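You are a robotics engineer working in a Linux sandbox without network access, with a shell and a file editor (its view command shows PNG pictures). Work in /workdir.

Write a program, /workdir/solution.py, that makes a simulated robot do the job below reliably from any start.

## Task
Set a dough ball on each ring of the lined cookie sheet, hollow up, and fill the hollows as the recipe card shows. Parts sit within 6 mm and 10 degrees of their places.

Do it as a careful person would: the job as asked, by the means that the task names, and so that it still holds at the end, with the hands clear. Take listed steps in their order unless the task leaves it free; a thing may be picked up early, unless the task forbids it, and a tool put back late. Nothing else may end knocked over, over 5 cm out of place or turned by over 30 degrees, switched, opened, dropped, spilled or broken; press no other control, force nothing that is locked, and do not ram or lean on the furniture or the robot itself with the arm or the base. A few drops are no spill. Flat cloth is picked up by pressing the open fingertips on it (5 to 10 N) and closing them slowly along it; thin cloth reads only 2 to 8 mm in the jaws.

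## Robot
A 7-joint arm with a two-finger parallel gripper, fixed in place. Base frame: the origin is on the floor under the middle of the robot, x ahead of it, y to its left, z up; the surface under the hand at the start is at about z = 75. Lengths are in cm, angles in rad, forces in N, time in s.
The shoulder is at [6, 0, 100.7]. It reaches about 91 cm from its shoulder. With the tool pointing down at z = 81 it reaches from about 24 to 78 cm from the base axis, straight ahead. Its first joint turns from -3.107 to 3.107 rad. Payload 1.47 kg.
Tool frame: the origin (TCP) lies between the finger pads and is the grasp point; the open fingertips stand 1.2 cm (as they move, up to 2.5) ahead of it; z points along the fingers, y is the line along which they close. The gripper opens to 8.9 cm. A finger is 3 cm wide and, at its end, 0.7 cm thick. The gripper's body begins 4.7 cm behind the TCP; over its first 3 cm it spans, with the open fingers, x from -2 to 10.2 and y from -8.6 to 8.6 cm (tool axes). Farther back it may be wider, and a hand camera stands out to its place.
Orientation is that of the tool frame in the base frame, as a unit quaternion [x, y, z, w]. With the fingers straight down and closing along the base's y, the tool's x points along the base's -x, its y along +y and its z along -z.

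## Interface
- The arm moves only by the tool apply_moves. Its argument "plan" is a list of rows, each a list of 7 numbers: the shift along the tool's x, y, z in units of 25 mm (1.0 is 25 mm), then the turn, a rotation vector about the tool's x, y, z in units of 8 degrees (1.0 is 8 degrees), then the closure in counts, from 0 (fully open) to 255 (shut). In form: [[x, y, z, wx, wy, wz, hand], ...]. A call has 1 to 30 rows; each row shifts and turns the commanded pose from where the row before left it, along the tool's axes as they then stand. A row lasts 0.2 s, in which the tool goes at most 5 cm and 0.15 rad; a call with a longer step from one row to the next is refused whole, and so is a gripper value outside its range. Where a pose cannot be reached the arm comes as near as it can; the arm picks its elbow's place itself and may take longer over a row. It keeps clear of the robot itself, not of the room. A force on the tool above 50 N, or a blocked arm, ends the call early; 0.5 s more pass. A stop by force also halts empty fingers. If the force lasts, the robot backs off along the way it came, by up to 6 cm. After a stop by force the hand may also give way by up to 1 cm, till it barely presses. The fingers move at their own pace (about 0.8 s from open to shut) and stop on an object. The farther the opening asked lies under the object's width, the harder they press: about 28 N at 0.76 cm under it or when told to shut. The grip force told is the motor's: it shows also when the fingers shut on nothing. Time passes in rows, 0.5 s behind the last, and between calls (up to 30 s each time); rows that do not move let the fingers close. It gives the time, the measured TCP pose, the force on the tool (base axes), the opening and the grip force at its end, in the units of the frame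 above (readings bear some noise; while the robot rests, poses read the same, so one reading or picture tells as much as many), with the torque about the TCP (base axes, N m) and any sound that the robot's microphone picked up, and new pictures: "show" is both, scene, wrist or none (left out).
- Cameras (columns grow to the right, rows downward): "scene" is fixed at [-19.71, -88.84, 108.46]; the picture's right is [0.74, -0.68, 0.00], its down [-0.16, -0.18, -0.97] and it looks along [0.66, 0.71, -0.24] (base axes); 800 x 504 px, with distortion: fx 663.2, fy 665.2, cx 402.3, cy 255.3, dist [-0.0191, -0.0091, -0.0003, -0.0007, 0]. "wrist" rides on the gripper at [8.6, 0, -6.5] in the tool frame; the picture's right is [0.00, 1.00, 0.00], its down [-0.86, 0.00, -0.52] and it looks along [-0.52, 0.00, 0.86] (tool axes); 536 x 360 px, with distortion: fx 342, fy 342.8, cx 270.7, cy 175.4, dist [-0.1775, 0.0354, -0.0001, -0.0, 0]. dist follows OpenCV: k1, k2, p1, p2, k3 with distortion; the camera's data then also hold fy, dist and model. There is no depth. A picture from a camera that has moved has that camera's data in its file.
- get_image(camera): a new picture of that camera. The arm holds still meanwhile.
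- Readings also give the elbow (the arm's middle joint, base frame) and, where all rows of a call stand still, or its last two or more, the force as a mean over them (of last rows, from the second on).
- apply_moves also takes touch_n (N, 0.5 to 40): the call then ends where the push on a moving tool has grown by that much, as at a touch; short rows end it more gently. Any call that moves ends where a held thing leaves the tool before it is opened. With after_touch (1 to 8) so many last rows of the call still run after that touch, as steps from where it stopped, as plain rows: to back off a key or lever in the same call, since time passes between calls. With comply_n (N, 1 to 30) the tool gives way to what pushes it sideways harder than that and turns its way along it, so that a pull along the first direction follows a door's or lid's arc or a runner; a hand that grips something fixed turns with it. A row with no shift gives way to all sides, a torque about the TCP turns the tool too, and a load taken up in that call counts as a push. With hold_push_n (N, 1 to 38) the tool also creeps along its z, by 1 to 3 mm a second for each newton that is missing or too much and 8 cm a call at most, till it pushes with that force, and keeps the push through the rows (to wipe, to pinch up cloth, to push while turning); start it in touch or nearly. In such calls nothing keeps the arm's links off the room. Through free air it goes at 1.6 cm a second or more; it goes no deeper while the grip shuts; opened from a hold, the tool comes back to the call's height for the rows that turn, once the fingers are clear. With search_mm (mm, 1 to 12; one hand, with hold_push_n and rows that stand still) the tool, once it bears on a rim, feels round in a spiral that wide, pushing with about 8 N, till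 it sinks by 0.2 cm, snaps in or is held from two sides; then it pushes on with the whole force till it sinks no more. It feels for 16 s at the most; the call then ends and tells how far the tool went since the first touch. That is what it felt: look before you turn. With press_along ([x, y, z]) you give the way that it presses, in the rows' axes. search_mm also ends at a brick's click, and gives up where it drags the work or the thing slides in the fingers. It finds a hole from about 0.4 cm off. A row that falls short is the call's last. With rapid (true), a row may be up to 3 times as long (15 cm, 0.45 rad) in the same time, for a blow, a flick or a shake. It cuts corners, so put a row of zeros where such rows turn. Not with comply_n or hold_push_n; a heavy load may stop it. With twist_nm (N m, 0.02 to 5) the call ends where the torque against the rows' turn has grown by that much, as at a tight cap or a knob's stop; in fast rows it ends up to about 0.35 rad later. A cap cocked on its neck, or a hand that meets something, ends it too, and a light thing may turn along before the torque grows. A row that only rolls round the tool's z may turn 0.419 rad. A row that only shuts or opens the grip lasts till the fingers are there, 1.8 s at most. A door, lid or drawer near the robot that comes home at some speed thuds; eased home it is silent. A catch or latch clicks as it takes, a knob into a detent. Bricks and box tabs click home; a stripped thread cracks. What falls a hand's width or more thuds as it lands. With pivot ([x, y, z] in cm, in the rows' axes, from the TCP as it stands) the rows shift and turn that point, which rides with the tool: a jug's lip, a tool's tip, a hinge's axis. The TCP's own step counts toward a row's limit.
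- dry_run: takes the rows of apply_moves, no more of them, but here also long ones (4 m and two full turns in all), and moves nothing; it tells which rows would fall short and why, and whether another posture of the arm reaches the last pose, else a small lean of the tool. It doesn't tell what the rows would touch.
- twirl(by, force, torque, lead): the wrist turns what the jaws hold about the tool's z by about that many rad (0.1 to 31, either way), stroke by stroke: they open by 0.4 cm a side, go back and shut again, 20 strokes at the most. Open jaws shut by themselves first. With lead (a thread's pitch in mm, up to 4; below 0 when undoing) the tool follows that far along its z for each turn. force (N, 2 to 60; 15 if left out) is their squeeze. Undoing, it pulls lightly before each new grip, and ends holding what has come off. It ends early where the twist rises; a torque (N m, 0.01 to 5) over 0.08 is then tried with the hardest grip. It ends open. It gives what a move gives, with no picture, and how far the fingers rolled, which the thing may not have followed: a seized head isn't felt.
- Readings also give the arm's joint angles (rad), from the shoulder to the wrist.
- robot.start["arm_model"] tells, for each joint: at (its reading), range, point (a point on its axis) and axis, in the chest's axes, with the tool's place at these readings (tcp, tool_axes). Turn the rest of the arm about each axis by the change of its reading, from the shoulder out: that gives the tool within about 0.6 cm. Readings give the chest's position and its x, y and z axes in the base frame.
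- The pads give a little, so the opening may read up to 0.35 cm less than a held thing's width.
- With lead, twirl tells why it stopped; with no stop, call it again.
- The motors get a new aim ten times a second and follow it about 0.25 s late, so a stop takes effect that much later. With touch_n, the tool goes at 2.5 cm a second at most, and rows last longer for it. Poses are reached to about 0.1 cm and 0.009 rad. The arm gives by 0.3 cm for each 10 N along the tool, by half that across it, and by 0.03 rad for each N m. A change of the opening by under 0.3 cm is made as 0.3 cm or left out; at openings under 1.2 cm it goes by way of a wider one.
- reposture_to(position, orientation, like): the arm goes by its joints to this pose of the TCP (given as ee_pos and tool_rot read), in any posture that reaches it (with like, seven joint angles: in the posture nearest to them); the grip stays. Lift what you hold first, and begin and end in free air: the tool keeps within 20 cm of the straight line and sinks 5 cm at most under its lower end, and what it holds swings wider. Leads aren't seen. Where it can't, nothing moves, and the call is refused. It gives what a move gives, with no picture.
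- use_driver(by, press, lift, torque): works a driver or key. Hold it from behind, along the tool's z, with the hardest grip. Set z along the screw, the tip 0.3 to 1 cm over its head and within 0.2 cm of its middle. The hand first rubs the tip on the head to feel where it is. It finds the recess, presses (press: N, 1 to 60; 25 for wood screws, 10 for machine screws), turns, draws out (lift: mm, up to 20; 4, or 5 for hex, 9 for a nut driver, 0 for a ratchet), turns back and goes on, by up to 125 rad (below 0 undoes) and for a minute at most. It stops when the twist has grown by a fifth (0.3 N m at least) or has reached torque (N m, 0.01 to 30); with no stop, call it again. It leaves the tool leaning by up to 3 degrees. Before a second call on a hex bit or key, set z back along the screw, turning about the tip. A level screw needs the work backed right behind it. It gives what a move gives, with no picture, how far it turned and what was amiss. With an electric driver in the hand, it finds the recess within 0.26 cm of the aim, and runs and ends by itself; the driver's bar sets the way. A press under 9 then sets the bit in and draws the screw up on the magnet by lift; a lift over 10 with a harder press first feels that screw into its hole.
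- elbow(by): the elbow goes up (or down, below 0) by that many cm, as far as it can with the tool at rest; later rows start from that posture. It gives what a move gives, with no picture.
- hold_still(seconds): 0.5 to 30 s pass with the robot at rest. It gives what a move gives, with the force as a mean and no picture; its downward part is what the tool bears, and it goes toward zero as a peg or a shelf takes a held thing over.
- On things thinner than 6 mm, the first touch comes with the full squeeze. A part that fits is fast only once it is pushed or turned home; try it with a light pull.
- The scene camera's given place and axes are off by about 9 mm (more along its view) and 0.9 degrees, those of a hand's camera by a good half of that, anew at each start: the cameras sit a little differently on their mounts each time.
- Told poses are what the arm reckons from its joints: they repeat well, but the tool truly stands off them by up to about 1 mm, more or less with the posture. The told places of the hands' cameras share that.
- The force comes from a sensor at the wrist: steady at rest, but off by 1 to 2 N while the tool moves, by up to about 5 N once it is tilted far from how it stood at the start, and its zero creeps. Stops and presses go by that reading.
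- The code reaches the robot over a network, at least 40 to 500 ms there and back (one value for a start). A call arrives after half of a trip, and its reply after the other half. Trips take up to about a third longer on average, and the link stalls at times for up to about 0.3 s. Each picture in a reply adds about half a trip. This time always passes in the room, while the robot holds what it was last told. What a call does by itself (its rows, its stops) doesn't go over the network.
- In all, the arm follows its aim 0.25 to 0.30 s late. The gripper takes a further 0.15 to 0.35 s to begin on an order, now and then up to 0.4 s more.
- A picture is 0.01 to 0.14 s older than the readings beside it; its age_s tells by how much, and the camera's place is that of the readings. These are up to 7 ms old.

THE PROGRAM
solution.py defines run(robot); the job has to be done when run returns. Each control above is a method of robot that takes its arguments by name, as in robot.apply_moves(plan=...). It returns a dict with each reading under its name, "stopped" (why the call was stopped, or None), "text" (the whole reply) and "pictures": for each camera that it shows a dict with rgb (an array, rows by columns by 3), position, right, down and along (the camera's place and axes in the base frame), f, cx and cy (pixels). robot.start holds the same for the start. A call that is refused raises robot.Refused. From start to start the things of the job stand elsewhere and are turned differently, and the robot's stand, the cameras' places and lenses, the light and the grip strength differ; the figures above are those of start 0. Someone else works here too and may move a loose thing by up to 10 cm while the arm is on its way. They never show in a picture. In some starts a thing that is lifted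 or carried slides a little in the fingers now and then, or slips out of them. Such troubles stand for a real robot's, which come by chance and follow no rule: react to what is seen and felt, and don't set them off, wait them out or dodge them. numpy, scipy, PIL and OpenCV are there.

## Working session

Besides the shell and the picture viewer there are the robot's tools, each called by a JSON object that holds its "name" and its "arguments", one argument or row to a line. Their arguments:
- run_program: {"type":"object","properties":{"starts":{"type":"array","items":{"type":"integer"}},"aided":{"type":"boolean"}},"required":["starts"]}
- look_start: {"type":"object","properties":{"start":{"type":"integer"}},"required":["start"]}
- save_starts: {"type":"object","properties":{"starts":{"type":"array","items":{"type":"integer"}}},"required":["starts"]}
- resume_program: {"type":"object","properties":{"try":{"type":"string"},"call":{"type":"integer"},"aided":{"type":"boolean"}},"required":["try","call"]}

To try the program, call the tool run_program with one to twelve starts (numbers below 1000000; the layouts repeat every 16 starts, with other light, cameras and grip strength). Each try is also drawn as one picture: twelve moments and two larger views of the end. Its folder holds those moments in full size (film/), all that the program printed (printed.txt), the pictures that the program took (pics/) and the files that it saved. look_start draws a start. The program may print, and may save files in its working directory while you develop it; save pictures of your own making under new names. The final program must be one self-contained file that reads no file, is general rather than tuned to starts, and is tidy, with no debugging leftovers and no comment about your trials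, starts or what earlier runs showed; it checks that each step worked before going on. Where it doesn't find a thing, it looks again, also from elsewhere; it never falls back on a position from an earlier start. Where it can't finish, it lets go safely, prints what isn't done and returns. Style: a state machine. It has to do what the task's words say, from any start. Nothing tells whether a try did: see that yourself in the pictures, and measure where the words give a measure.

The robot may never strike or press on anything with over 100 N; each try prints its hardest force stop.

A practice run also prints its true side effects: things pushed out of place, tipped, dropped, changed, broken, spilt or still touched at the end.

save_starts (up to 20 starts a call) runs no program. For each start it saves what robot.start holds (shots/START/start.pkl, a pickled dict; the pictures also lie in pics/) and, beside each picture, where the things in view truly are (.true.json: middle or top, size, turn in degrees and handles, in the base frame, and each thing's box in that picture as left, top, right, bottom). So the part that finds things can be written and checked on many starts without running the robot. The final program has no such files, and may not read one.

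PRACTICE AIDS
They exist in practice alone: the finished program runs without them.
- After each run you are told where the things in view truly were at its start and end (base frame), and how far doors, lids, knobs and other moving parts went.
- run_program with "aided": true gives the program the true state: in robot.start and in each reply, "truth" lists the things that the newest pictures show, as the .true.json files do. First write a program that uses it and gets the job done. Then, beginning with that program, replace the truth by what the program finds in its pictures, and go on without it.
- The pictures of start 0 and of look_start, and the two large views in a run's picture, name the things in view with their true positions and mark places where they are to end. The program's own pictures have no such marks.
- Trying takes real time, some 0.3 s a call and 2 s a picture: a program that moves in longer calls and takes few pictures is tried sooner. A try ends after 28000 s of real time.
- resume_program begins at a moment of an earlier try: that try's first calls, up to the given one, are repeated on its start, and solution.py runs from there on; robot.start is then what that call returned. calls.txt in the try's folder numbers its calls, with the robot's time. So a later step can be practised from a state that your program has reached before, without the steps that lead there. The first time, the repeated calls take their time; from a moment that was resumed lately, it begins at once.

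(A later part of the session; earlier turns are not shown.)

```bash
cd /workdir && cat src/c_things.py
```

```text
# ---------------------------------------------------------------- dough balls and fillings

@dataclass(frozen=True)
class Kind:
    """A kind of thing: its shape, its look and how it is gripped.

    The shape is a spheroid, cut flat at half_height and widest a little under its middle (belly).
    The tone is lightness, redness and blueness, each with its spread; crispness is how round it must look.
    An outline with only the share leeway of that is faint, but worth a closer look.
    closings are the openings that are asked in turn until the fingers press with squeeze.
    margins are the gaps that the open fingers may leave on each side of it.
    A filling's profile is its true shape, as (radius, height) from its flat base up.
    """
    name: str
    radius: float
    pole: float
    half_height: float
    tone: tuple
    spread: tuple
    belly: float = 0.0
    crispness: float = 0.0
    leeway: float = 1.0
    closings: tuple = (1.26, 1.1)
    squeeze: float = 2.5
    margins: tuple = (0.7, 0.5, 0.35)
    profile: tuple = ()

    @property
    def hold(self):
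        return self.closings[0]

    def likeness(self, tones):
        """Near 1 for tones of this kind, near 0 for others."""
        squares = ((tones - np.float32(self.tone)) / np.float32(self.spread)) ** 2
        return np.exp(-0.5 * np.sum(squares * squares, -1))

    def size_ratio(self, offsets, axis):
        """Under 1 for points inside the body, 1 on its skin."""
        along = offsets @ axis
        across = np.sum(offsets ** 2, -1) - along ** 2
        return np.sqrt(np.maximum(across / self.radius ** 2 + ((along + self.belly) / self.pole) ** 2,
                                  (along / self.half_height) ** 2))


DOUGH = Kind("dough ball", 2.165, 1.94, 1.2, (-1.9, 0.31, 0.0), (0.95, 0.2, 0.2), belly=0.145,
             closings=(3.85, 3.7, 3.5, 3.3, 3.1), squeeze=1.0, margins=(0.7, 0.5, 0.3))
HAZELNUT = Kind("hazelnut", 0.8, 0.8, 0.8, (-0.6, 0.19, -0.31), (0.75, 0.17, 0.19), crispness=0.35, leeway=0.6,
                profile=((0.4, -0.85), (0.75, -0.6), (0.8, -0.23), (0.73, 0.22), (0.42, 0.6), (0.0, 0.85)))
CHERRY = Kind("cherry", 0.86, 0.86, 0.86, (-1.5, 1.05, 0.22), (1.0, 0.42, 0.3), crispness=0.4,
              closings=(1.38, 1.22), profile=((0.47, -0.77), (0.75, -0.585), (0.83, -0.33), (0.86, -0.035),
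                                              (0.78, 0.4), (0.535, 0.7), (0.21, 0.77)))
WHITE_DROP = Kind("white drop", 0.87, 0.87, 0.87, (-0.15, -0.05, 0.06), (0.75, 0.13, 0.16), crispness=0.56,
                  profile=((0.84, -0.75), (0.8, 0.12), (0.63, 0.52), (0.0, 0.76)))
FILLINGS = (HAZELNUT, CHERRY, WHITE_DROP)


@dataclass(eq=False)
class Thing:
    """A dough ball or a filling, as it was last seen.

    misses holds the headings with which grips failed, placings counts how often it was set down since it was found.
    It is doubted once a close view has missed it, and confirmed if a search finds it there all the same.
    A faint one may be a mere shadow or grain in the wood.
    """
    kind: Kind
    centre: np.ndarray
    axis: np.ndarray = field(default_factory=UP.copy)
    fit: float = 0.0
    views: list = field(default_factory=list)
    misses: list = field(default_factory=list)
    placings: int = 0
    doubted: bool = False
    confirmed: bool = False
    faint: bool = False

    @property
    def slack(self):
        """How far off its ring's middle it may be seen: more from afar, or once setting it anew has not helped."""
        return (0.42, 0.3, 0.3, 0.42, 0.42, 0.55)[min(self.placings, 5)]

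    @property
    def top(self):
        return self.centre[2] + self.kind.half_height + (self.kind.radius - self.kind.half_height) * np.sin(self.tilt)

    @property
    def tilt(self):
        return np.arccos(min(1.0, abs(self.axis[2])))


def grazing(kind, offsets, rays, axis):
    """The least size ratio along rays that pass the centre at these offsets."""
    steps = np.linspace(-1, 1, 41 if kind is DOUGH else 1)[:, None] * (kind.radius - kind.half_height) * 1.3
    return kind.size_ratio(offsets[:, None] + steps * rays[:, None], axis).min(1)


def across_sight(view, centre, count):
    """The line of sight to a point and unit spokes square to it."""
    sight = unit(centre - view.place)
    first = unit(np.cross(view.axes[:, 1], sight))
    angles = np.linspace(0, 2 * np.pi, count, endpoint=False)[:, None]
    return sight, np.cos(angles) * first + np.sin(angles) * np.cross(sight, first)


def outline(view, thing, reach):
    """Rays through the thing's edge, sought within reach of the expected one, and how many were in view."""
    kind = thing.kind
    sight, spokes = across_sight(view, thing.centre, 40)
    pixel = np.linalg.norm(thing.centre - view.place) / view.focal[0]
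    expected = kind.pole / grazing(kind, spokes * kind.pole, np.tile(sight, (40, 1)), thing.axis)
    count = int(np.ceil(2 * reach / pixel)) + 5
    shifts = np.arange(-count, count + 1) * pixel / 2
    pixels = view.project(thing.centre + spokes[:, None] * (expected[:, None] + shifts)[..., None])
    tones, colours = sample(view.tones, pixels), sample(view.rgb / view.liner, pixels)
    slope = np.linalg.norm(ndimage.gaussian_filter1d(colours, 1.6, axis=1, order=1), axis=-1)
    like = kind.likeness(tones)
    inside, outside = like[:, :-10], like[:, 10:]
    change = np.clip(inside - outside, 0, 1) + (0.02 if kind is DOUGH else 0.15)
    score = slope[:, 5:-5] * change * np.exp(-0.5 * (shifts[5:-5] / reach) ** 2)
    rows = np.arange(len(spokes))
    best = score.argmax(1) + 5
    nearby = best[:, None] + np.arange(-3, 4)
    weight = np.maximum(slope[rows[:, None], nearby] - 0.5 * slope[rows, best][:, None], 0) + 1e-9
    edge = np.sum(pixels[rows[:, None], nearby] * weight[..., None], 1) / weight.sum(1)[:, None]
    shown = sample(view.free, pixels[:, count - 4:count + 5]).min(1) > 0.99
    good = shown & (sample(view.free, edge) > 0.99) & (slope[rows, best] > 0.004)
    if kind is DOUGH:
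        good &= change[rows, best - 5] > 0.2
    return (view.rays(edge[good]) if good.any() else np.zeros((0, 3))), int(shown.sum())


def fitted(thing, views, spread=(3.0, 3.0, 1.0), tilt_spread=0.0, reaches=(0.45, 0.25, 0.15)):
    """The thing moved to where its outline fits these views; fit is the share of the outline that agrees.

    spread (by coordinate) and tilt_spread tell how far its place and axis may be off.
    """
    kind, start, x = thing.kind, thing, np.zeros(5)
    noise = 0.07 if kind is DOUGH else 0.05
    first = unit(np.cross(start.axis, (0.6, 0.8, 0.01)))
    swings = np.array([first, np.cross(start.axis, first)])

    def posed(x):
        return start.centre + x[:3] * spread, turned(tilt_spread * x[3:] @ swings) @ start.axis

    for reach in reaches:
        edges = [outline(view, thing, reach * kind.radius) for view in views]
        rays = np.concatenate([found for found, _ in edges])
        if len(rays) < 12:
            return Thing(kind, start.centre, start.axis, 0.0, views)
        origins = np.concatenate([np.tile(view.place, (len(found), 1)) for view, (found, _) in zip(views, edges)])

        def misses(x):
            centre, axis = posed(x)
            offsets = origins - centre
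            offsets -= rays * np.sum(offsets * rays, 1)[:, None]
            return np.linalg.norm(offsets, axis=1) * (1 - 1 / grazing(kind, offsets, rays, axis))

        def errors(x):
            scaled = misses(x) / noise
            return np.r_[np.sign(scaled) * np.sqrt(np.log1p(scaled ** 2)) * 0.7, x]

        x = least_squares(errors, x, max_nfev=25).x
        agree = np.sum(np.abs(misses(x)) < 2.2 * noise) / max(sum(shown for _, shown in edges), 20)
        thing = Thing(kind, *posed(x), agree, views)
    return thing


def body_tones(view, centre, radius):
    """The tones that a view shows within this radius of a point."""
    spokes = across_sight(view, centre, 12)[1]
    points = centre + np.concatenate([spokes * radius * part for part in (0.35, 0.7, 1.0)])
    return sample(view.tones, view.project(points[view.sees(points)])) if view.sees(points).any() else np.zeros((0, 3))


def showing(views, centre, radius):
    """The views in which most of such a body is to be seen."""
    return [view for view in views
            if view.sees(centre) and view.sees(centre + radius * across_sight(view, centre, 12)[1]).mean() > 0.6]


def distinct(things, least):
    """Of things that lie closer together than this, the one that fits best."""
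    kept = []
    for thing in sorted(things, key=lambda t: t.faint - t.fit):
        if all(np.linalg.norm(thing.centre - other.centre) > least for other in kept):
            kept.append(thing)
    return kept


def find_dough(views, centre, half):
    """The dough balls in a square of the table."""
    grid = plane_grid(centre, half, 0.25, TABLE_Z + 2.0)
    disc = (np.hypot(*np.mgrid[-6:7, -6:7]) <= 6).astype(np.float32)
    total, weight = np.zeros(grid.shape[:2]), np.zeros(grid.shape[:2])
    for view in views:
        pixels = view.project(grid)
        free = sample(view.free, pixels)
        total += cv2.filter2D(sample(DOUGH.likeness(view.tones), pixels) * free, -1, disc / disc.sum())
        weight += cv2.filter2D(free, -1, disc / disc.sum())
    score = ndimage.gaussian_filter(total / np.maximum(weight, 0.7), 1.5)
    balls = []
    for index in peaks(score, 11, 0.4)[:24]:
        seen = showing(views, grid[index], DOUGH.radius)
        if seen:
            ball = fitted(Thing(DOUGH, grid[index]), seen, tilt_spread=0.5)
            if ball.fit > 0.55 and TABLE_Z + 0.7 < ball.centre[2] < TABLE_Z + 5.0:
                balls.append(ball)
    return distinct(balls, 2.3)


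def roundness(view, points):
    """How well the picture's edges run round a filling's outline at each of these points, up to 1."""
    smooth = cv2.GaussianBlur(view.tones, (0, 0), 0.8) * np.float32([1.0, 2.0, 2.0])
    gx, gy = (cv2.Sobel(smooth, -1, *d, scale=1 / 8) for d in ((1, 0), (0, 1)))
    cosine, sine, power = np.sum(gx * gx - gy * gy, 2), np.sum(2 * gx * gy, 2), np.sum(gx * gx + gy * gy, 2)
    gain = view.free / (power + 0.012 ** 2 + 2 * np.median(power))
    pixels = view.project(points)
    free = sample(view.free, pixels) > 0.99
    rims = view.project(points + 0.83 * unit(np.cross(points - view.place, view.axes[:, 1])))
    level = np.round(np.log(np.clip(np.linalg.norm(rims - pixels, axis=-1), 5, 40)) / 0.1)
    score = np.zeros(points.shape[:-1])
    for step in np.unique(level[free]):
        size = np.exp(0.1 * step)
        half = int(size * 1.3 + 2)
        y, x = np.mgrid[-half:half + 1, -half:half + 1]
        ring = np.exp(-((np.hypot(x, y) - size) / (0.6 + 0.08 * size)) ** 2)
        ring, twice = ring / ring.sum(), 2 * np.arctan2(y, x)
        match = (cv2.filter2D(cosine * gain, -1, ring * np.cos(twice))
                 + cv2.filter2D(sine * gain, -1, ring * np.sin(twice)))
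        here = free & (level == step)
        score[here] = sample(match, pixels[here])
    return score, free


def filling_kind(views, centre):
    """The filling whose colour these views show at a point, and how much of that colour they show."""
    tones = np.concatenate([body_tones(view, centre, 0.5) for view in views])
    shares = [kind.likeness(tones).mean() if len(tones) else 0.0 for kind in FILLINGS]
    return FILLINGS[int(np.argmax(shares))], max(shares)


def find_fillings(views, centre, half, heights=(0.8, 1.2, 1.6), expected=False):
    """The fillings in a square of the table, their centres at about these heights over it.

    Where one is expected, its height is taken as known and a fainter outline will do.
    """
    spread, least_apart = (0.02, 0.5) if expected else (0.4, 1.2)
    grid = np.stack([plane_grid(centre, half, 0.15, TABLE_Z + height) for height in heights])
    scores, frees = zip(*(roundness(view, grid) for view in views))
    score = np.sum(scores, 0) / np.maximum(np.sum(frees, 0), min(len(views), 1.5))
    found = []
    for index in peaks(score, (2 * len(heights), 9, 9), 0.2)[:40]:
        seen = showing(views, grid[index], 0.85)
        kind, share = filling_kind(seen, grid[index]) if seen else (None, 0.0)
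        if share > 0.3 and score[index] > (0.7 if expected else kind.leeway) * kind.crispness:
            thing = fitted(Thing(kind, grid[index]), seen, (1.0, 1.0, spread), reaches=(0.35, 0.25))
            thing.faint = score[index] < kind.crispness
            if thing.fit > 0.45:
                found.append(thing)
    return distinct(found, least_apart)


# ---------------------------------------------------------------- which way up a filling lies

AXES = np.concatenate([UP * np.cos(tilt) + np.sin(tilt) * direction(np.arange(0, 6.25, 0.11 / (np.sin(tilt) + 0.01)))
                       for tilt in np.linspace(0, np.pi, 31)])
NUDGES = np.array([(x, y, wider) for x, y in product(np.arange(-8, 9) * 0.025, repeat=2) if np.hypot(x, y) < 0.21
                   for wider in (-0.04, -0.02, 0.0, 0.02, 0.04)])


def silhouettes(kind, normals):
    """For each of AXES, how far out a filling's outline lies on the spokes along which it has these normals."""
    radii, heights = np.transpose(kind.profile)
    along = (AXES @ normals.T)[..., None]
    across = np.sqrt(np.maximum(np.sum(normals ** 2, 1)[:, None] - along ** 2, 0))
    tangents = np.max(across * radii + along * heights, -1)
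    return np.min([np.roll(tangents, k, 1) / np.cos(2 * np.pi * k / len(normals)) for k in range(-6, 7)], 0)


def axis_scores(view, thing):
    """For each of AXES, how well the edges in a close view follow the filling's outline."""
    step, count = 0.0125, 48
    sight, spokes = across_sight(view, thing.centre, count)
    pixels = view.project(thing.centre + spokes[:, None] * np.arange(0, 1.4, step)[:, None])
    colours = sample(view.rgb / view.liner, pixels)
    slope = np.linalg.norm(ndimage.gaussian_filter1d(colours, 2.0, axis=1, order=1), axis=-1)
    slope /= ndimage.gaussian_filter1d(colours.mean(-1), 10, axis=1) + 0.1
    edges = slope / (slope + 0.012) * (slope / (ndimage.maximum_filter1d(slope, 13, axis=1) + 1e-9)) ** 2
    edges *= sample(view.free, pixels).min(1, keepdims=True) > 0.99
    outlines = silhouettes(thing.kind, spokes - thing.kind.radius / np.linalg.norm(thing.centre - view.place) * sight)
    shifts = NUDGES @ (direction(np.arange(count) * 2 * np.pi / count) + UP).T
    places = np.round(outlines / step).astype(int) + edges.shape[1] * np.arange(count)
    return np.max([edges.take(places + shift).mean(1) for shift in np.round(shifts / step).astype(int)], 0)


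def filling_axis(views, thing):
    """The direction from a filling's base to its top, upright unless the views tell otherwise; None if it is gone."""
    scores = np.mean([axis_scores(view, thing) for view in views], 0)
    if scores.max() < 0.45 or filling_kind(views, thing.centre)[0] is not thing.kind:
        return None
    return AXES[scores.argmax()] if scores.max() > scores[0] + 0.02 else UP


# ---------------------------------------------------------------- the platter and the board

@dataclass
class Slab:
    """A rectangle on the table, as an obstacle. With a wall it is hollow, like the sheet's rim."""
    centre: np.ndarray
    axes: np.ndarray
    half: np.ndarray
    top: float
    wall: float = np.inf

    def distance(self, points):
        """How far points lie outside it as seen from above; below 0 over it."""
        past = np.abs((points - self.centre) @ self.axes.T) - self.half
        outside = np.linalg.norm(np.maximum(past, 0), axis=-1) + np.minimum(past.max(-1), 0)
        return np.maximum(outside, -outside - self.wall)


def find_platter(views, centre, half):
    """The blue platter in a square of the table, or None."""
    step = 0.1
    grid = plane_grid(centre, half, step, PLATTER_Z)
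    blue, seen = np.zeros(grid.shape[:2]), np.zeros(grid.shape[:2])
    for view in views:
        pixels = view.project(grid)
        tones, free = sample(view.tones, pixels), sample(view.free, pixels) > 0.99
        blue += free & (tones[..., 2] - tones[..., 1] > 0.15) & (tones[..., 0] > -1.0)
        seen += free
    mask = cv2.morphologyEx(((blue > 0.55 * seen) & (seen > 1)).astype(np.uint8), cv2.MORPH_OPEN, np.ones((21, 21)))
    best, most = None, 100.0
    for contour in cv2.findContours(mask, cv2.RETR_EXTERNAL, cv2.CHAIN_APPROX_SIMPLE)[0]:
        corners = cv2.boxPoints(cv2.minAreaRect(contour))[:, ::-1] * step
        sides = np.pad(np.diff(corners[:3], axis=0), ((0, 0), (0, 1)))
        size, area = np.linalg.norm(sides, axis=1), cv2.contourArea(contour) * step ** 2
        if area > max(most, 0.88 * size.prod()) and size.max() < 26:
            best, most = Slab(grid[0, 0] + (*corners.mean(0), 0), unit(sides), size / 2 + 0.1, PLATTER_Z), area
    return best


def find_board(views, sheet, balls):
    """The board, as the rectangle of its size with the clearest edges near the balls that lie on it, or None."""
    raised = np.array([ball.centre for ball in balls if abs(ball.centre[2] - BOARD_Z - DOUGH.half_height) < 0.2])
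    if len(raised) < 3:
        return None
    step, half = 0.2, np.array([14.0, 10.0])
    span, (wide, deep) = np.arange(-26, 26, step), np.round(half / step).astype(int)
    flat = np.stack(np.meshgrid(span, span, indexing="ij"), -1)
    middle, best, most = at_height(raised.mean(0), BOARD_Z), None, 0.0
    for turn in np.radians(np.arange(-16, 16.1, 1.0)):
        axes = Sheet(middle, sheet.facing + turn).axes
        grid = middle + flat @ axes
        edges, seen = np.zeros((2,) + grid.shape[:2]), np.full(grid.shape[:2], 0.5)
        for view in views:
            pixels = view.project(grid)
            free, light = sample(view.free, pixels) > 0.99, sample(view.tones, pixels)[..., 0]
            edges += np.minimum(np.abs(np.gradient(light)), 0.05) * (free & (light > -1.2))
            seen += free
        ends = ndimage.uniform_filter1d(edges[0] / seen, 2 * deep, axis=1)
        sides = ndimage.uniform_filter1d(edges[1] / seen, 2 * wide, axis=0)
        score = np.roll(ends, wide, 0) + np.roll(ends, -wide, 0) + np.roll(sides, deep, 1) + np.roll(sides, -deep, 1)
        spread = (raised - middle) @ axes.T
        score *= np.all((flat > spread.max(0) - half - 0.4) & (flat < spread.min(0) + half + 0.4), -1)
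        if score.max() > most:
            most = score.max()
            best = Slab(grid[np.unravel_index(score.argmax(), score.shape)], axes, half + 0.2, BOARD_Z)
    return best


# ---------------------------------------------------------------- the card

CARD_PITCH = 5.1


def printed_fillings(view):
    """The middles of the light or red spots that a view shows inside brown rings."""
    light, red = view.tones[..., 0], view.tones[..., 1]
    brown = ((light < -1.1) & (red > 0.03) & (red < 0.62) & (view.free > 0)).astype(np.uint8)
    contours, tree = cv2.findContours(brown, cv2.RETR_CCOMP, cv2.CHAIN_APPROX_NONE)
    spots = []
    for i, contour in enumerate(contours):
        if tree[0, i, 3] >= 0 and len(contour) > 15:
            edge = contour[:, 0].astype(float)
            middle, ellipse = edge.mean(0), cv2.fitEllipse(contour)[1]
            oval = abs(cv2.contourArea(contour) / (np.pi / 4 * np.prod(ellipse) + 1) - 1) < 0.15
            if oval and sample(brown.astype(np.float32), middle + 1.3 * (edge - middle)).mean() > 0.8:
                spots.append(middle)
    return np.array(spots).reshape(-1, 2)


def read_card(view, sheet):
    """The filling for each ring, as the card behind the sheet shows it, and the ground the card takes; or None."""
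    spots = printed_fillings(view)
    if len(spots) < len(PATTERN):
        return None
    spots = spots[np.argsort(np.linalg.norm(spots - np.median(spots, 0), axis=1))[:len(PATTERN)]]
    right, away = sheet.axes
    upward, rays = unit(UP + 0.6 * away), view.rays(spots)
    flat = rays @ np.column_stack([right, upward]) / (rays @ np.cross(upward, right))[:, None]
    along = np.linalg.svd(flat - flat.mean(0))[2][0]
    along *= np.sign(along[0])
    rows = np.split(np.argsort(flat @ (along[1], -along[0])), (3, 7))
    order = np.concatenate([row[np.argsort(flat[row] @ along)] for row in rows])
    mapping = cv2.findHomography(flat[order], PATTERN)[0]
    if mapping is None or np.abs(cv2.perspectiveTransform(flat[order][None], mapping)[0] - PATTERN).max() > 0.1:
        return None
    tones = sample(view.tones, spots[order][:, None] + 2.0 * direction(np.arange(6.0))[:, :2])
    shares = np.array([kind.likeness(np.median(tones, 1)) for kind in FILLINGS])
    if np.any(shares.max(0) < 0.1 + 2 * np.sort(shares, 0)[-2]):
        return None
    local = view.local_rays(spots[order])
    _, turn, shift = cv2.solvePnP(np.pad(PATTERN * CARD_PITCH, ((0, 0), (0, 1))), local[:, :2] / local[:, 2:],
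                                  np.eye(3), None, flags=cv2.SOLVEPNP_SQPNP)
    across, slope, _ = (view.axes @ turned(turn)).T
    foot = on_plane(view.place + view.axes @ shift[:, 0], slope, TABLE_Z)
    axes = np.array([unit(at_height(across, 0)), unit(np.cross(UP, across))])
    return [FILLINGS[i] for i in shares.argmax(0)], Slab(foot + 6 * axes[1], axes, np.array([13.0, 6.0]), TABLE_Z + 20)
```

```bash
cd /workdir && cat src/d_plan.py
```

```text
# ---------------------------------------------------------------- planning a grip

BACK_LINE = 14.0        # behind this line, counted from the sheet's middle, stand the card and other tall things
HOVER = 6.0
SWINGS = np.arange(-5.9, -0.3, 0.08)
LEANS = (0, 0.08, 0.16, 0.24, 0.32, 0.42, -0.2)
MOST_LEAN = 1.25
PEEK_GAP = 5.0
CLOSE_UPS = ((0.8, 0.45), (0.85, 0.3))      # the line of sight off the vertical, and the hand's lean
HAND_BODY = np.array([(x, side * y, z) for side in (-1, 1) for x, y, z in
                      ((-2, 7.5, -4.7), (2, 7.5, -4.7), (10.2, 4.5, -4.7), (12, 4.5, -8), (-4.5, 3, -12))])


@dataclass
class Grip:
    """A planned grip or release.

    It holds the pose in which the fingers shut or open, their opening when clear, the thing's middle in the
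    tool frame, the room that is left beside the fingers, and how awkward it all is.
    """
    pose: Pose
    gap: float
    offset: np.ndarray
    room: float
    cost: float


def finger_points(gap):
    """Points on the ends and outer sides of both fingers, in the tool frame."""
    tip, inner = tip_length(gap), gap / 2
    return np.array([(x, side * (inner + out), tip - back) for side in (-1, 1) for x in np.linspace(-1.5, 1.5, 5)
                     for out, back in ((0, 0), (0.75, 0), (0.75, 1.3), (1.5, 2.6))])


class Surroundings:
    """What the hand has to keep clear of near one spot."""

    def __init__(self, spot, sheet, slabs, things, floor):
        self.sheet, self.floor = sheet, floor
        base = Slab(sheet.centre, sheet.axes, SHEET_HALF, LINER_Z)
        rim = Slab(sheet.centre, sheet.axes, SHEET_HALF, RIM_Z, wall=1.2)
        self.slabs = [slab for slab in (base, rim, *slabs) if slab is not None and slab.distance(spot) < 7]
        self.things = [thing for thing in things if apart(thing.centre, spot) < 9]

    def room(self, points):
        """How far points stay from it all. Height counts threefold, since it is known better."""
        z = points[..., 2]
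        room = 3 * (z - self.floor)
        for slab in self.slabs:
            room = np.minimum(room, np.maximum(slab.distance(points), 3 * (z - slab.top)))
        for thing in self.things:
            room = np.minimum(room, np.maximum(apart(points, thing.centre) - thing.kind.radius, 3 * (z - thing.top)))
        return room

    def body_cost(self, points):
        """The price of bringing the hand's body low, among the tall things or near the robot's column."""
        intrusion = np.maximum.reduce([self.sheet.local(points)[..., 1] - BACK_LINE + 1.0,
                                       14.0 - apart(points, np.zeros(3)),
                                       4 * (TABLE_Z + 5.0 - points[..., 2])])
        return 0.3 * np.maximum(intrusion, 0).max(-1) ** 2


def plan_grip(centre, kind, seats, axes, around, now, shunned=(), taper=UP):
    """The best pose for the fingers about a thing whose middle is at centre, or None if none is in reach.

    seats lists (the thing's middle in the tool frame, a price). axes holds the thing's axis in the tool frame and
    in the room, or is None if its tilt does not matter. Headings near the shunned ones cost more, and so does
    shutting the fingers along the line in which the thing tapers.
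    """
    out = azimuth(centre)
    headings = out + SWINGS
    upright = np.array([Pose(centre, heading).axes for heading in headings])
    options = [np.tile(lean_toward(out, amount), (len(headings), 1)) for amount in LEANS]
    if axes is not None:
        swing = np.cross(upright @ axes[0], axes[1])
        level = unit(swing) * np.arcsin(np.linalg.norm(swing, axis=1, keepdims=True).clip(0, 1))
        options += [part * level for part in (0.3, 0.5, 0.7, 1.0) if np.abs(level).max() > 0.02]
    base = 0.04 * np.abs(headings - now.heading) + 8 * (upright[:, :, 1] @ taper) ** 2
    for heading in shunned:
        base = base + 6 * np.exp(-(wrapped(2 * (headings - heading)) / 0.7) ** 2)
    best = None
    for leans in options:
        tools = Rotation.from_rotvec(leans).as_matrix() @ upright
        price = base + 2 * np.linalg.norm(leans, axis=1)
        if axes is not None:
            price = price + 6 * np.arccos(np.clip(tools @ axes[0] @ axes[1], -1, 1))
        if best is not None and price.min() > best.cost:
            continue
        poses = [Pose(centre - 2 * tool[:, 2], heading, lean) for tool, heading, lean in zip(tools, headings, leans)]
        price = np.where([pose.in_reach() and pose.shifted(HOVER * UP).in_reach() for pose in poses], price, np.inf)
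        for (offset, seat_price), margin in product(seats, kind.margins):
            gap = 2 * (kind.radius + margin)
            points = np.concatenate([finger_points(gap), finger_points(kind.hold), HAND_BODY]) - offset
            fingers, body = np.split(centre + points @ tools.transpose(0, 2, 1), [-len(HAND_BODY)], axis=1)
            room = np.minimum(around.room(fingers).min(1), margin - 0.1)
            cost = price + seat_price + 16 * np.maximum(0.55 - room, 0) ** 2 + around.body_cost(body)
            i = cost.argmin()
            if cost[i] < (np.inf if best is None else best.cost):
                best = Grip(Pose(centre - tools[i] @ offset, headings[i], leans[i]), gap, offset, room[i], cost[i])
    return best


def pick_seats(kind):
    """The places between the fingers where a thing may be taken, each with its price."""
    tip = tip_length(kind.hold)
    if kind is DOUGH:
        return [(np.array([0.0, 0.0, tip - depth]), 4 * (0.65 - depth)) for depth in (0.65, 0.5, 0.35, 0.2)]
    return [(np.array([x, 0.0, tip - depth]), 0.9 * x * x + 14 * (0.45 - depth) ** 2)
            for x in (0, -0.35, 0.35, -0.7, 0.7, -1.0, 1.0) for depth in (0.45, 0.3, 0.15, -0.1)]


def close_up(centre, heading, sight, lean):
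    """The pose whose camera sees a filling this far off the vertical, from as near as the hand can come over it."""
    pose = Pose(centre, heading, lean_toward(heading, lean))
    height = 1.4 - np.min((np.r_[finger_points(PEEK_GAP), HAND_BODY] - CAMERA_AT) @ pose.axes[2])
    return pose.shifted(height * (UP - np.tan(sight) * direction(heading)) - pose.axes @ CAMERA_AT)


def plan_close_ups(centre, sheet):
    """Three close views of a filling, from sides as different as the reach and the tall things allow."""
    poses = []
    for swing in SWINGS[::4]:
        for sight, lean in CLOSE_UPS:
            pose = close_up(centre, azimuth(centre) + swing, sight, lean)
            hand = pose.point + np.r_[finger_points(PEEK_GAP), HAND_BODY] @ pose.axes.T
            if pose.in_reach() and pose.shifted(3 * UP).in_reach() and sheet.local(hand)[:, 1].max() < BACK_LINE:
                poses.append(pose)
                break
    return max(combinations(poses, 3), default=poses,
               key=lambda trio: min(abs(wrapped(a.heading - b.heading)) for a, b in combinations(trio, 2)))


def plan_righting(thing, sheet):
    """The grip from above and the leaning release that turn a filling's top upward.

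    The fingers take it by the corner that comes to be lowest, with its top toward the hand's camera.
    The hand leans back over the table's front edge, well out of the arm's plane, so that the wrist can follow.
    """
    out, gap = azimuth(thing.centre), 2 * (thing.kind.radius + 0.6)
    away = out + np.copysign(1.05, wrapped(sheet.facing - out))
    offset = np.array([-1.0, 0.0, tip_length(thing.kind.hold) - 0.4])
    swing = wrapped(np.arctan2(thing.axis[1], thing.axis[0]) - out) - np.pi
    take = Pose(thing.centre, out + np.clip(swing, SWINGS[0], SWINGS[-1]))
    lean = min(np.arccos(thing.axis[2]), MOST_LEAN)
    leave = Pose(thing.centre + 0.1 * UP, away - np.pi, lean_toward(away, lean))
    return [Grip(pose.shifted(-pose.axes @ offset), gap, offset, 0.5, 0.0) for pose in (take, leave)]
```

```bash
cd /workdir && sed -n 1,300p src/e_job.py
```

```text
# ---------------------------------------------------------------- what lies on the table

RINGS = range(len(PATTERN))
SEATED_Z = LINER_Z + DOUGH.half_height
RIDE = 1.4              # from a ball's middle up to that of the filling in its hollow
MOST_MISSES = 6
MOST_LOOKS = 12


class Table:
    """What is known of the table, and which thing should go where next."""

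    def __init__(self, sheet):
        self.sheet = sheet
        self.recipe = self.card = self.platter = self.board = None
        self.things = []
        self.vacated = []
        self.upright = set()
        self.looks = [0] * len(RINGS)

    @property
    def balls(self):
        return [t for t in self.things if t.kind is DOUGH]

    @property
    def fillings(self):
        return [t for t in self.things if t.kind is not DOUGH and not t.faint]

    def on_sheet(self, thing):
        return np.all(np.abs(self.sheet.local(thing.centre)) < SHEET_HALF - 0.9)

    def ball_on(self, ring):
        """The dough ball that sits on this ring as it should, or None."""
        return next((t for t in self.balls if apart(t.centre, self.sheet.rings[ring]) < t.slack
                     and t.centre[2] < SEATED_Z + 0.3), None)

    def rider(self, ball, within=1.8):
        """The filling that lies on this ball, or None."""
        return ball and next((t for t in self.fillings if apart(t.centre, ball.centre) < within), None)

    def filling_on(self, ring):
        """The filling that lies in this ring's hollow as it should, or None."""
        filling = self.rider(self.ball_on(ring), 0.45)
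        if filling and filling.kind is self.recipe[ring] and apart(filling.centre, self.sheet.rings[ring]) < 0.48:
            return filling
        return None

    def hollow(self, ring):
        """The place for the middle of this ring's filling."""
        return at_height((2 * self.ball_on(ring).centre + self.sheet.rings[ring]) / 3, SEATED_Z + RIDE)

    def resting_heights(self, thing):
        """The heights that a thing's middle could have here, lying flat."""
        if thing.kind is not DOUGH:
            under = [ball.centre[2] + RIDE for ball in self.balls if apart(ball.centre, thing.centre) < 1.8]
            if under:
                return under
        grounds = [LINER_Z]
        if not self.on_sheet(thing):
            edges = [(slab.distance(thing.centre), slab.top) for slab in (self.platter, self.board) if slab]
            grounds = [top for edge, top in edges if edge < 0.6] + [TABLE_Z] * all(edge > 0.1 for edge, _ in edges)
            grounds += [BOARD_Z] * (self.board is None) + [PLATTER_Z] * (self.platter is None)
        return [z + min(thing.kind.half_height, 0.8 if thing.kind is not DOUGH else np.inf) for z in grounds]

    def settle(self, thing):
        """Fit a thing anew as lying flat, where its height says that it does; False if it cannot be real."""
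        z = min(self.resting_heights(thing), key=lambda z: abs(z - thing.centre[2]))
        slack = 0.75 if thing.kind is not DOUGH else 0.4 if self.on_sheet(thing) else 0.2
        if abs(z - thing.centre[2]) < slack and thing.tilt < 0.6:
            flat = Thing(thing.kind, at_height(thing.centre, z))
            thing.centre, thing.axis = fitted(flat, thing.views, (1.0, 1.0, 0.005), reaches=(0.25, 0.15)).centre, UP
            return True
        return self.sheet.local(thing.centre)[1] < BACK_LINE - 2 and not thing.faint

    def plausible(self, thing):
        """Nothing lies under the card, and a faint outline counts only on the wood about the platter."""
        if thing.faint:
            return (not self.on_sheet(thing) and self.sheet.local(thing.centre)[1] < BACK_LINE
                    and self.platter is not None and 0 < self.platter.distance(thing.centre) < 16)
        return self.card.distance(thing.centre) > 0.3

    def update(self, views, right_away, half):
        """Note anew what lies in a square of the table. A known thing is given up only if it would have shown."""
        centre, reach = self.sheet.point(right_away), half * np.abs(self.sheet.axes[0]).sum()

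        def inside(thing, margin=0.0):
            return np.abs(self.sheet.local(thing.centre) - right_away).max() < half - margin

        balls = find_dough(views, centre, reach)
        fillings = find_fillings(views, centre, reach)
        for ball in balls:
            if ball.tilt < 0.45 or self.on_sheet(ball):
                fillings += find_fillings(views, ball.centre, 1.5, (ball.centre[2] + RIDE - TABLE_Z,))
        self.platter = find_platter(views, centre, 26) or self.platter
        self.board = self.board or find_board(views, self.sheet, balls)
        before = self.things
        self.things = [t for t in before if not inside(t, 1.0) or len(showing(views, t.centre, t.kind.radius)) < 2]
        for thing in balls + distinct(fillings, 1.2):
            if inside(thing) and self.plausible(thing) and self.settle(thing):
                for old in before:
                    if old.kind is thing.kind and apart(old.centre, thing.centre) < thing.kind.radius:
                        thing.misses, thing.confirmed = old.misses, old.doubted
                        self.things = [t for t in self.things if t is not old]
                self.things.append(thing)

    def surroundings(self, spot, thing, floor=TABLE_Z):
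        return Surroundings(spot, self.sheet, (self.platter, self.board, self.card),
                            [t for t in self.balls + self.fillings if t is not thing], floor)

    def plan_pick(self, thing, now):
        """The grip with which to take a thing, coming from the pose now."""
        on_board = thing.kind is DOUGH and thing.centre[2] > TABLE_Z + 1.38 and not self.on_sheet(thing)
        around = self.surroundings(thing.centre, thing, BOARD_Z if on_board else TABLE_Z)
        taper = UP if thing.kind is DOUGH else thing.axis
        return plan_grip(thing.centre, thing.kind, pick_seats(thing.kind), None, around, now, thing.misses, taper)

    def plan_place(self, thing, grip, goal, now):
        """The release that leaves a held thing at the goal: a ball level, a filling with the fingers off the dough."""
        axes = (grip.pose.axes.T @ thing.axis, UP) if thing.kind is DOUGH else None
        if goal[2] > SEATED_Z + DOUGH.half_height:
            fingertips_below = tip_length(thing.kind.hold) - grip.offset[2]
            goal = at_height(goal, max(goal[2], SEATED_Z + DOUGH.half_height + fingertips_below))
        return plan_grip(goal, thing.kind, [(grip.offset, 0.0)], axes, self.surroundings(goal, thing), now)

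    def parking(self, kind):
        """A place that such a thing was taken from and that is free now, or None."""
        free = [at for was, at in self.vacated if (was is DOUGH) == (kind is DOUGH)
                and all(apart(at, t.centre) > kind.radius + t.kind.radius + 1.5 for t in self.things)]
        return min(free, key=lambda at: apart(at, self.sheet.point((0, -4))), default=None)

    def turning_spot(self):
        """A free place on the platter, where a filling can be stood up, or None."""
        if self.platter is None:
            return None
        spots = [at_height(self.platter.centre + (right, -1.5) @ self.sheet.axes, PLATTER_Z + 0.8)
                 for right in (0, -2.5, 2.5, -5)]
        rooms = [min(9.0, *(apart(spot, t.centre) for t in self.things)) for spot in spots]
        return spots[np.argmax(rooms)] if max(rooms) > 4.0 else None

    def ring_to_examine(self):
        """A ring whose filling has not been seen upright and is still worth a look, or None."""
        return next((ring for ring in RINGS if ring not in self.upright and self.looks[ring] < MOST_LOOKS), None)

    def reluctance(self, thing):
        """Things that were missed before, that are faint or that lie among the tall things come last."""
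        return 20 * len(thing.misses) + 90 * thing.faint + 100 * (self.sheet.local(thing.centre)[1] > BACK_LINE - 1)

    def next_move(self, now):
        """The next thing to move and the place for its middle; either is None if it is not known."""
        balls = [t for t in self.balls if t not in map(self.ball_on, RINGS) and len(t.misses) < MOST_MISSES]
        settled = [*map(self.filling_on, RINGS), *(self.rider(ball, 0.9) for ball in balls)]
        fillings = [t for t in self.fillings if t not in settled and len(t.misses) < MOST_MISSES]
        bare = [ring for ring in RINGS if not self.ball_on(ring)]
        empty = [ring for ring in RINGS if ring not in bare and not self.rider(self.ball_on(ring))]
        strays = [t for t in fillings if self.on_sheet(t)]
        if strays:
            return self.clear_stray(strays[0], empty, now)
        return self.next_ball(balls, bare) if bare else self.next_filling(fillings, empty)

    def next_ball(self, balls, bare):
        """The nearest ball, for the ring it almost sits on, or else for the farthest, so as to pass over no ball."""
        if not balls:
            return None, None
        rings = self.sheet.rings
        ball = min(balls, key=lambda t: apart(t.centre, rings[bare]).min() + self.reluctance(t))
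        if self.on_sheet(ball) and ball.centre[2] > SEATED_Z + 1.6:      # it lies on another ball and may hide that
            bare = [ring for ring in bare if apart(ball.centre, rings[ring]) > 4.0]
            if not bare:
                return ball, self.parking(DOUGH)
        rider = self.rider(ball)
        bare = [ring for ring in bare if rider and self.recipe[ring] is rider.kind] or bare
        gaps = apart(ball.centre, rings[bare])
        return ball, at_height(rings[bare[gaps.argmin() if self.on_sheet(ball) else gaps.argmax()]], SEATED_Z)

    def next_filling(self, fillings, empty):
        """A filling for the empty hollow that is nearest to them all, so as to pass over no other empty one."""
        fillings = fillings + [t for t in self.things if t.faint and len(t.misses) < MOST_MISSES]
        pairs = [(t, ring) for t in fillings for ring in empty if t.kind is self.recipe[ring]]
        if not pairs:
            return None, None
        middle = np.mean([t.centre for t, _ in pairs], 0)
        thing, ring = min(pairs, key=lambda p: apart(self.sheet.rings[p[1]], middle) - p[0].fit + self.reluctance(p[0]))
        return thing, self.hollow(ring)

    def clear_stray(self, stray, empty, now):
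        """Take a filling off the liner or out of a wrong place on a ball, first moving a ball that hems it in."""
        grip = self.plan_pick(stray, now)
        near = [ball for ball in self.balls if 1.8 < apart(ball.centre, stray.centre) < 5.5]
        if near and (grip is None or grip.room < 0.15 or grip.cost > 4.5):
            return min(near, key=lambda t: apart(t.centre, stray.centre)), self.parking(DOUGH)
        own = [ring for ring in RINGS if self.rider(self.ball_on(ring)) is stray]
        rings = [ring for ring in own + empty if self.recipe[ring] is stray.kind]
        if not rings:
            return stray, self.parking(stray.kind)
        return stray, self.hollow(min(rings, key=lambda ring: apart(self.sheet.rings[ring], stray.centre)))

    def not_done(self):
        return [f"ring {ring + 1} lacks its {self.recipe[ring].name if self.ball_on(ring) else 'dough ball'}"
                for ring in RINGS if not self.filling_on(ring)]


# ---------------------------------------------------------------- the job

CARRY_Z = TABLE_Z + 7.3
CLEAR_Z = TABLE_Z + 18.0
HIGH_Z = TABLE_Z + 33.0
TOUCH = 3.0
FAINT = 0.5             # empty fingers read less than this

# Viewpoints: where to look (to the right and away, from the middle), the camera's height, its swing and pitch.
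CALIBRATION_VIEWS = ((((0, 0), 36, -0.35, 0.3), ((0, -2), 32, -1.9, 0.3)),
                     (((0, -6), 15, -3.0, CAMERA_PITCH), ((-6, -3), 15, -2.0, CAMERA_PITCH),
                      ((7, -3), 15, -1.2, CAMERA_PITCH), ((0, 0), 15, -0.25, CAMERA_PITCH)))
SCAN_VIEWS = (((0, -3), 34, -0.3), ((-7, 0), 27, -1.3), ((7, 0), 27, -1.8), ((0, 3), 32, -3.0), ((6, 0), 27, -4.6))


class State(Enum):
    FIND_SHEET = auto()
    CALIBRATE = auto()
    READ_CARD = auto()
    SURVEY = auto()
    CHOOSE = auto()
    APPROACH = auto()
    GRASP = auto()
    CARRY = auto()
    SET_DOWN = auto()
    CHECK = auto()
    EXAMINE = auto()
    TILT = auto()
    SEARCH = auto()
    INSPECT = auto()
    RECOVER = auto()
    FINISH = auto()


MOST_VISITS = {State.FIND_SHEET: 4, State.READ_CARD: 3, State.SURVEY: 4,
               State.SEARCH: 30, State.INSPECT: 6, State.RECOVER: 8}


class Job:
    """The state machine. Each state is a method that returns the next state."""

    def __init__(self, robot):
        self.arm = Arm(robot)
        self.table = None
        self.thing = self.goal = self.grip = self.place = self.ring = self.unclear = None
        self.holding = self.inspected = self.righting = False
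        self.held_up_in = None
        self.visits = dict.fromkeys(State, 0)

    def run(self):
        state = State.FIND_SHEET
        while state is not None:
            self.visits[state] += 1
            if self.visits[state] > MOST_VISITS.get(state, 150):
                state = State.FINISH
            try:
                state = getattr(self, state.name.lower())()
            except (Blocked, self.arm.robot.Refused) as trouble:
                print(f"Held up in {state.name}: {trouble}")
                if state is not State.RECOVER:
                    self.held_up_in = state
                state = None if state is State.FINISH else State.RECOVER

    # Moving and looking

    def way_to(self, goal):
        """Up, across and down to a pose; low down, the hand turns only in front of the tall things."""
        start = self.arm.pose
        z = max(start.point[2], goal.point[2])
        way = [start.at_z(z), goal.at_z(z)]
        if z > CLEAR_Z:
            way = [start.at_z(max(start.point[2], CLEAR_Z)), *(pose.drawn_in() for pose in way)]
        if self.table and z < CLEAR_Z and abs(goal.heading - start.heading) > 0.4:
            sheet = self.table.sheet
            way[1:1] = [pose.shifted(-sheet.axes[1] * max(sheet.local(pose.point)[1], 0)) for pose in way]
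        return way + [goal]

    def view_from(self, pose):
        """A picture from this pose, or from as near to it as the arm comes."""
        arm = self.arm
        if not arm.move(*self.way_to(pose), gap=None if self.holding else FULL_GAP) and arm.reading["stopped"]:
            raise Blocked(arm.reading["stopped"])
        return arm.look()

    def look_for_rings(self, spot, height):
        return match_pattern(ring_centres(self.view_from(viewpoint(spot, height, -0.35))))

    def scan(self, right_away, half):
        """Look at a square of the table from several sides and note what lies there."""
        views = [self.view_from(viewpoint(self.table.sheet.point(np.add(right_away, shift)), height, swing))
                 for shift, height, swing in SCAN_VIEWS]
        self.table.update(views, right_away, half)
        return views

    def spot(self, view, thing):
        """The thing as a close view shows it at about its known place, or None."""
        if thing.kind is DOUGH:
            seen = fitted(Thing(DOUGH, thing.centre, thing.axis), [view], (1.0, 1.0, 0.02), 0.15 * (thing.tilt > 0))
```

```bash
cd /workdir && sed -n 300,600p src/e_job.py
```

```text
            seen = fitted(Thing(DOUGH, thing.centre, thing.axis), [view], (1.0, 1.0, 0.02), 0.15 * (thing.tilt > 0))
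            return seen if seen.fit > 0.6 else None
        near = find_fillings([view], thing.centre, 1.2, (thing.centre[2] - TABLE_Z,), expected=True)
        return min((t for t in near if t.kind is thing.kind), key=lambda t: apart(t.centre, thing.centre), default=None)

    def lose(self, where):
        """The thing is not where it was thought to be: go and search around this place."""
        self.holding, self.unclear = False, where
        self.thing.centre, self.thing.doubted = at_height(where, self.thing.centre[2]), True
        return State.SEARCH

    # Gripping

    def take_hold(self, kind):
        """Shut the fingers till they press as hard as this kind needs; False if they get no steady hold."""
        arm, steady = self.arm, False
        for gap in kind.closings:
            if arm.gap < gap + 0.5:
                arm.set_gap(gap + 1.0)      # the fingers make no small steps
            steady = arm.shut_to(gap)
            if not steady or arm.squeeze > kind.squeeze:
                break
        return steady and arm.squeeze > 2 * FAINT

    def still_held(self):
        """A faint squeeze is read again, and then put to the test by shutting a little more."""
        arm = self.arm
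        for _ in range(2):
            if arm.squeeze < FAINT:
                arm.move(arm.pose)
        if arm.squeeze < FAINT:
            arm.shut_to(max(arm.gap - 0.32, 1.22))
        return arm.squeeze >= FAINT

    def put_back(self):
        """Let go of the held thing where it was taken from."""
        arm, grip = self.arm, self.grip
        arm.move(arm.pose.at_z(max(arm.pose.point[2], CARRY_Z)), step=0.6)
        arm.move(*self.way_to(grip.pose.shifted(3.0 * UP)), step=2.0)
        arm.move(grip.pose, step=0.2, touch=TOUCH)
        arm.set_gap(grip.gap)
        self.holding = False
        arm.move(arm.pose.shifted(3.0 * UP), step=0.7)

    # The states

    def find_sheet(self):
        """Look over the table, sector by sector, until the sheet's rings are seen."""
        arm = self.arm
        arm.travel(arm.pose.at_z(max(arm.pose.point[2], HIGH_Z)))
        arm.reposture(viewpoint(SHOULDER + 43 * direction(0.0), 42, -0.35))
        for reach, bearing in product((43, 55), (0.0, 0.6, -0.6, 1.2, -1.2)):
            sheet, count = self.look_for_rings(SHOULDER + reach * direction(bearing), 42)
            if count > 3.5:
                sheet, count = self.look_for_rings(sheet.centre, 36)
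            if count > 7.5:
                self.table = Table(sheet)
                return State.CALIBRATE
        return State.FINISH

    def calibrate(self):
        """Measure the sheet's place and the camera's mounting on the rings."""
        arm, sheet, mount, views = self.arm, self.table.sheet, self.arm.mount, []
        tries = self.visits[State.CALIBRATE] - 1
        for group in CALIBRATION_VIEWS:
            views += [self.view_from(viewpoint(sheet.point(at), height + tries, swing - 0.15 * tries, pitch))
                      for at, height, swing, pitch in group]
            sheet, mount, slack = calibrate(views, sheet, mount)
            if slack > 4.0:
                return State.FIND_SHEET
        for view in views:
            view.remount(mount)
        self.table.sheet, arm.mount, arm.liner = sheet, mount, liner_colour(views[:2], sheet)
        return State.READ_CARD

    def read_card(self):
        """Read the card, from further places if need be."""
        table = self.table
        for aside, back, z in product((0, -8, 8), (20, 26), (100, 96)):
            target = table.sheet.point((aside, 19))
            heading = min(table.sheet.facing, azimuth(target) - 0.3)
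            pose = Pose(at_height(target - direction(heading) * back, z), heading, lean_toward(heading, 0.42))
            reading = read_card(self.view_from(pose), table.sheet)
            if reading:
                table.recipe, table.card = reading
                return State.SURVEY
        return State.FINISH

    def survey(self):
        """Note the things left of the sheet, on it and right of it; if some are missing, look wider."""
        first = self.visits[State.SURVEY] <= 2
        for right in (-34, 0, 32) if first else (-48, -22, 4, 30, 52):
            self.scan((right, -3 if first else 2), 18 if first else 20)
        return State.CHOOSE

    def search(self):
        """Look all around a place that is not as it was thought to be."""
        right, away = self.table.sheet.local(self.unclear)
        self.scan((right, min(away, 6)), 15)
        return State.CHOOSE

    def choose(self):
        """Choose the next thing and its place."""
        table, self.ring, self.righting = self.table, None, False
        if not table.not_done():
            self.ring = table.ring_to_examine()
            if self.ring is not None:
                self.thing = table.filling_on(self.ring)
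                return State.EXAMINE
            return State.FINISH if self.inspected else State.INSPECT
        self.inspected = False
        table.upright = {ring for ring in table.upright if table.filling_on(ring)}
        self.thing, self.goal = table.next_move(self.arm.pose)
        return State.SURVEY if self.thing is None or self.goal is None else State.APPROACH

    def approach(self):
        """Hover over the thing and check that it still lies there."""
        arm, thing = self.arm, self.thing
        self.grip = self.table.plan_pick(thing, arm.pose)
        if self.grip is None:
            thing.misses.append(arm.pose.heading)
            return State.CHOOSE
        arm.travel(*self.way_to(self.grip.pose.shifted(HOVER * UP)), gap=self.grip.gap + 0.8)
        view = arm.look()
        seen = self.spot(view, thing)
        if thing.faint and (seen is None or seen.faint):
            self.table.things.remove(thing)
            return State.CHOOSE
        thing.faint = False
        if seen is None or apart(seen.centre, thing.centre) > (0.6 if thing.kind is DOUGH else 0.9):
            return State.GRASP if thing.confirmed else self.lose(thing.centre)
        if thing.kind is not DOUGH:
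            seen = fitted(thing, thing.views + [view], (1.0, 1.0, 0.01), reaches=(0.3, 0.2))
        thing.centre = seen.centre
        self.grip = self.table.plan_pick(thing, arm.pose) or self.grip
        return State.GRASP

    def grasp(self):
        """Lower the fingers about the thing and shut them."""
        arm, grip, thing = self.arm, self.grip, self.thing
        hover = grip.pose.shifted(HOVER * UP)
        thing.confirmed = False
        arm.travel(*self.way_to(hover), grip.pose.shifted(3.2 * UP), step=1.5, gap=grip.gap)
        around = arm.move(grip.pose, step=0.2, touch=TOUCH)
        if not around:
            # The fingertips met something: take the thing from just above that, if they still reach its middle.
            stretch = tip_length(thing.kind.hold) - tip_length(grip.gap)
            short = arm.pose.point[2] + stretch + 0.1 - grip.pose.point[2]
            around = tip_length(thing.kind.hold) - grip.offset[2] - short > 0.1
            if around:
                arm.travel(grip.pose.shifted(short * UP))
                grip.offset = grip.offset + short * UP
        if around:
            self.holding = self.take_hold(thing.kind)
            if self.holding:
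                if thing.tilt == 0 and not self.table.on_sheet(thing) and thing.centre[2] > PLATTER_Z + 0.5:
                    self.table.vacated.append((thing.kind, thing.centre))
                return State.TILT if self.righting else State.CARRY
            arm.set_gap(grip.gap)
        thing.misses.append(grip.pose.heading)
        arm.travel(hover, step=1.0)
        return self.lose(thing.centre)

    def carry(self):
        """Take the thing over its place and check that it is still held and the sheet still there."""
        arm, table, thing, grip = self.arm, self.table, self.thing, self.grip
        self.place = table.plan_place(thing, grip, self.goal, arm.pose)
        z = max(CARRY_Z, grip.pose.point[2] + 1.5)
        arrived = arm.move(arm.pose.at_z(z), step=0.6)
        if arrived and self.still_held():
            arrived = arm.move(*self.way_to(self.place.pose.at_z(z)), step=2.0)
        if not self.still_held():
            return self.lose(arm.pose.point)
        if not arrived:
            return State.CARRY
        view = arm.look()
        if not lies_still(view, table.sheet):
            self.put_back()
            return State.FIND_SHEET
        expected = view.tool_point + view.tool_axes @ grip.offset
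        held = fitted(Thing(thing.kind, expected), [view], (1.0, 1.0, 0.02), 0.5 * (thing.kind is DOUGH))
        slid = (held.centre - expected) @ view.tool_axes[:, 0]
        if held.fit > 0.7 and abs(slid) > 0.35 and apart(thing.centre, self.goal) > 2.0:
            self.place.pose = self.place.pose.shifted(-0.7 * slid * self.place.pose.axes[:, 0])
        return State.SET_DOWN

    def set_down(self):
        """Lower the thing till it stands or touches, and let go; if something is in the way, take it back."""
        arm, place, thing = self.arm, self.place, self.thing
        arm.travel(place.pose.at_z(arm.pose.point[2]))
        if arm.move(place.pose.shifted(1.0 * UP), step=0.3, touch=TOUCH):
            arm.move(place.pose, step=0.1, touch=TOUCH)
        elif self.still_held():
            self.put_back()
            self.unclear = self.goal
            return State.SEARCH
        arm.set_gap(place.gap)
        self.holding = False
        rider = self.table.rider(thing) if thing.kind is DOUGH else None
        if rider:
            rider.centre, rider.views = self.goal + RIDE * UP, []
        thing.centre, thing.axis, thing.misses, thing.views = self.goal, UP, [], []
        thing.placings += 1
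        arm.travel(arm.pose.shifted(2.5 * UP), step=0.7)
        return State.CHECK

    def check(self):
        """See where the thing came to lie; if that is off its place, it is chosen again."""
        arm, thing = self.arm, self.thing
        arm.travel(Pose(thing.centre + (2.0 + HOVER) * UP, arm.pose.heading), gap=7.0)
        seen = self.spot(arm.look(), thing)
        if seen is None:
            return self.lose(thing.centre)
        thing.centre, thing.views = seen.centre, seen.views
        arm.raise_elbow()
        return State.CHOOSE if self.ring is None else State.EXAMINE

    def examine(self):
        """See from close by whether a filling stands upright; if not, it goes to the platter and is turned there."""
        arm, table, thing, views = self.arm, self.table, self.thing, []
        table.looks[self.ring] += 1
        for pose in plan_close_ups(thing.centre, table.sheet):
            arm.travel(*self.way_to(pose.shifted(3 * UP)), gap=PEEK_GAP)
            arm.travel(pose, step=1.0)
            views.append(arm.look())
        arm.travel(arm.pose.shifted(3 * UP))
        arm.raise_elbow()
        seen = fitted(thing, views, (1.0, 1.0, 0.002), reaches=(0.35, 0.25)) if views else None
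        axis = seen and filling_axis(views, seen)
        if axis is None:
            table.looks[self.ring] += 3
            return self.lose(thing.centre)
        thing.centre, thing.axis, thing.views = seen.centre, axis, views
        upright, in_hollow = axis[2] > np.cos(0.15), table.on_sheet(thing)
        if upright and in_hollow:
            table.upright.add(self.ring)
        self.goal = table.turning_spot() if in_hollow else thing.centre
        if self.goal is None:
            table.looks[self.ring] = MOST_LOOKS
        if upright or table.looks[self.ring] >= MOST_LOOKS:
            return State.CHOOSE
        self.righting, self.inspected = not in_hollow, False
        if in_hollow:
            return State.APPROACH
        self.grip, self.place = plan_righting(thing, table.sheet)
        return State.GRASP

    def tilt(self):
        """Lean the hand back with the filling, set it down like that and let it settle on its base."""
        arm, place = self.arm, self.place
        above = place.pose.shifted(2.2 * UP)
        arm.travel(arm.pose.shifted(2.2 * UP), step=0.6)
        arm.travel(Pose(arm.pose.point, above.heading), above)
        held = self.still_held()
        if held:
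            arm.travel(place.pose.shifted(1.0 * UP), step=0.5)
            arm.move(place.pose, step=0.1, touch=TOUCH)
        arm.set_gap(place.gap)
        self.holding, self.thing.axis = False, UP
        arm.travel(above.shifted(UP), step=0.7)
        arm.travel(Pose(above.point + 4.0 * UP, above.heading))
        return State.CHECK if held else self.lose(self.thing.centre)

    def inspect(self):
        """Look over the whole sheet before calling the job done."""
        self.inspected = np.mean([lies_still(view, self.table.sheet) for view in self.scan((0, 0), 16)]) > 0.5
        return State.CHOOSE if self.inspected else State.FIND_SHEET

    def recover(self):
        """After a blocked move: back off upward and take up the job again."""
        arm = self.arm
        arm.move(arm.pose.shifted(4.0 * UP), step=0.5)
        if self.ring is not None:
            self.table.looks[self.ring] += 4
        if self.holding:
            return State.CARRY
        arm.move(arm.pose.at_z(max(arm.pose.point[2], HIGH_Z)))
        arm.reposture(viewpoint(SHOULDER + 43 * direction(azimuth(arm.pose.point)), 42, -1.5))
        if self.held_up_in in (State.APPROACH, State.GRASP, State.SET_DOWN, State.CHECK):
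            self.thing.misses.append(self.grip.pose.heading)
            return self.lose(self.thing.centre)
        return self.lose(self.thing.centre) if self.held_up_in in (State.EXAMINE, State.TILT) else self.held_up_in

    def finish(self):
        """Tell what is not done, let go of anything held and lift the hand clear."""
        arm, table = self.arm, self.table
        lacking = table.not_done() if table and table.recipe else ["the sheet or the card was not found"]
        if not lacking:
            lacking = [f"the filling on ring {ring + 1} may not stand upright" for ring in set(RINGS) - table.upright]
        for line in lacking:
            print(f"Not done: {line}.")
        if self.holding:
            self.put_back()
        arm.move(arm.pose.at_z(max(arm.pose.point[2], CLEAR_Z + 5)))


def run(robot):
    Job(robot).run()
```

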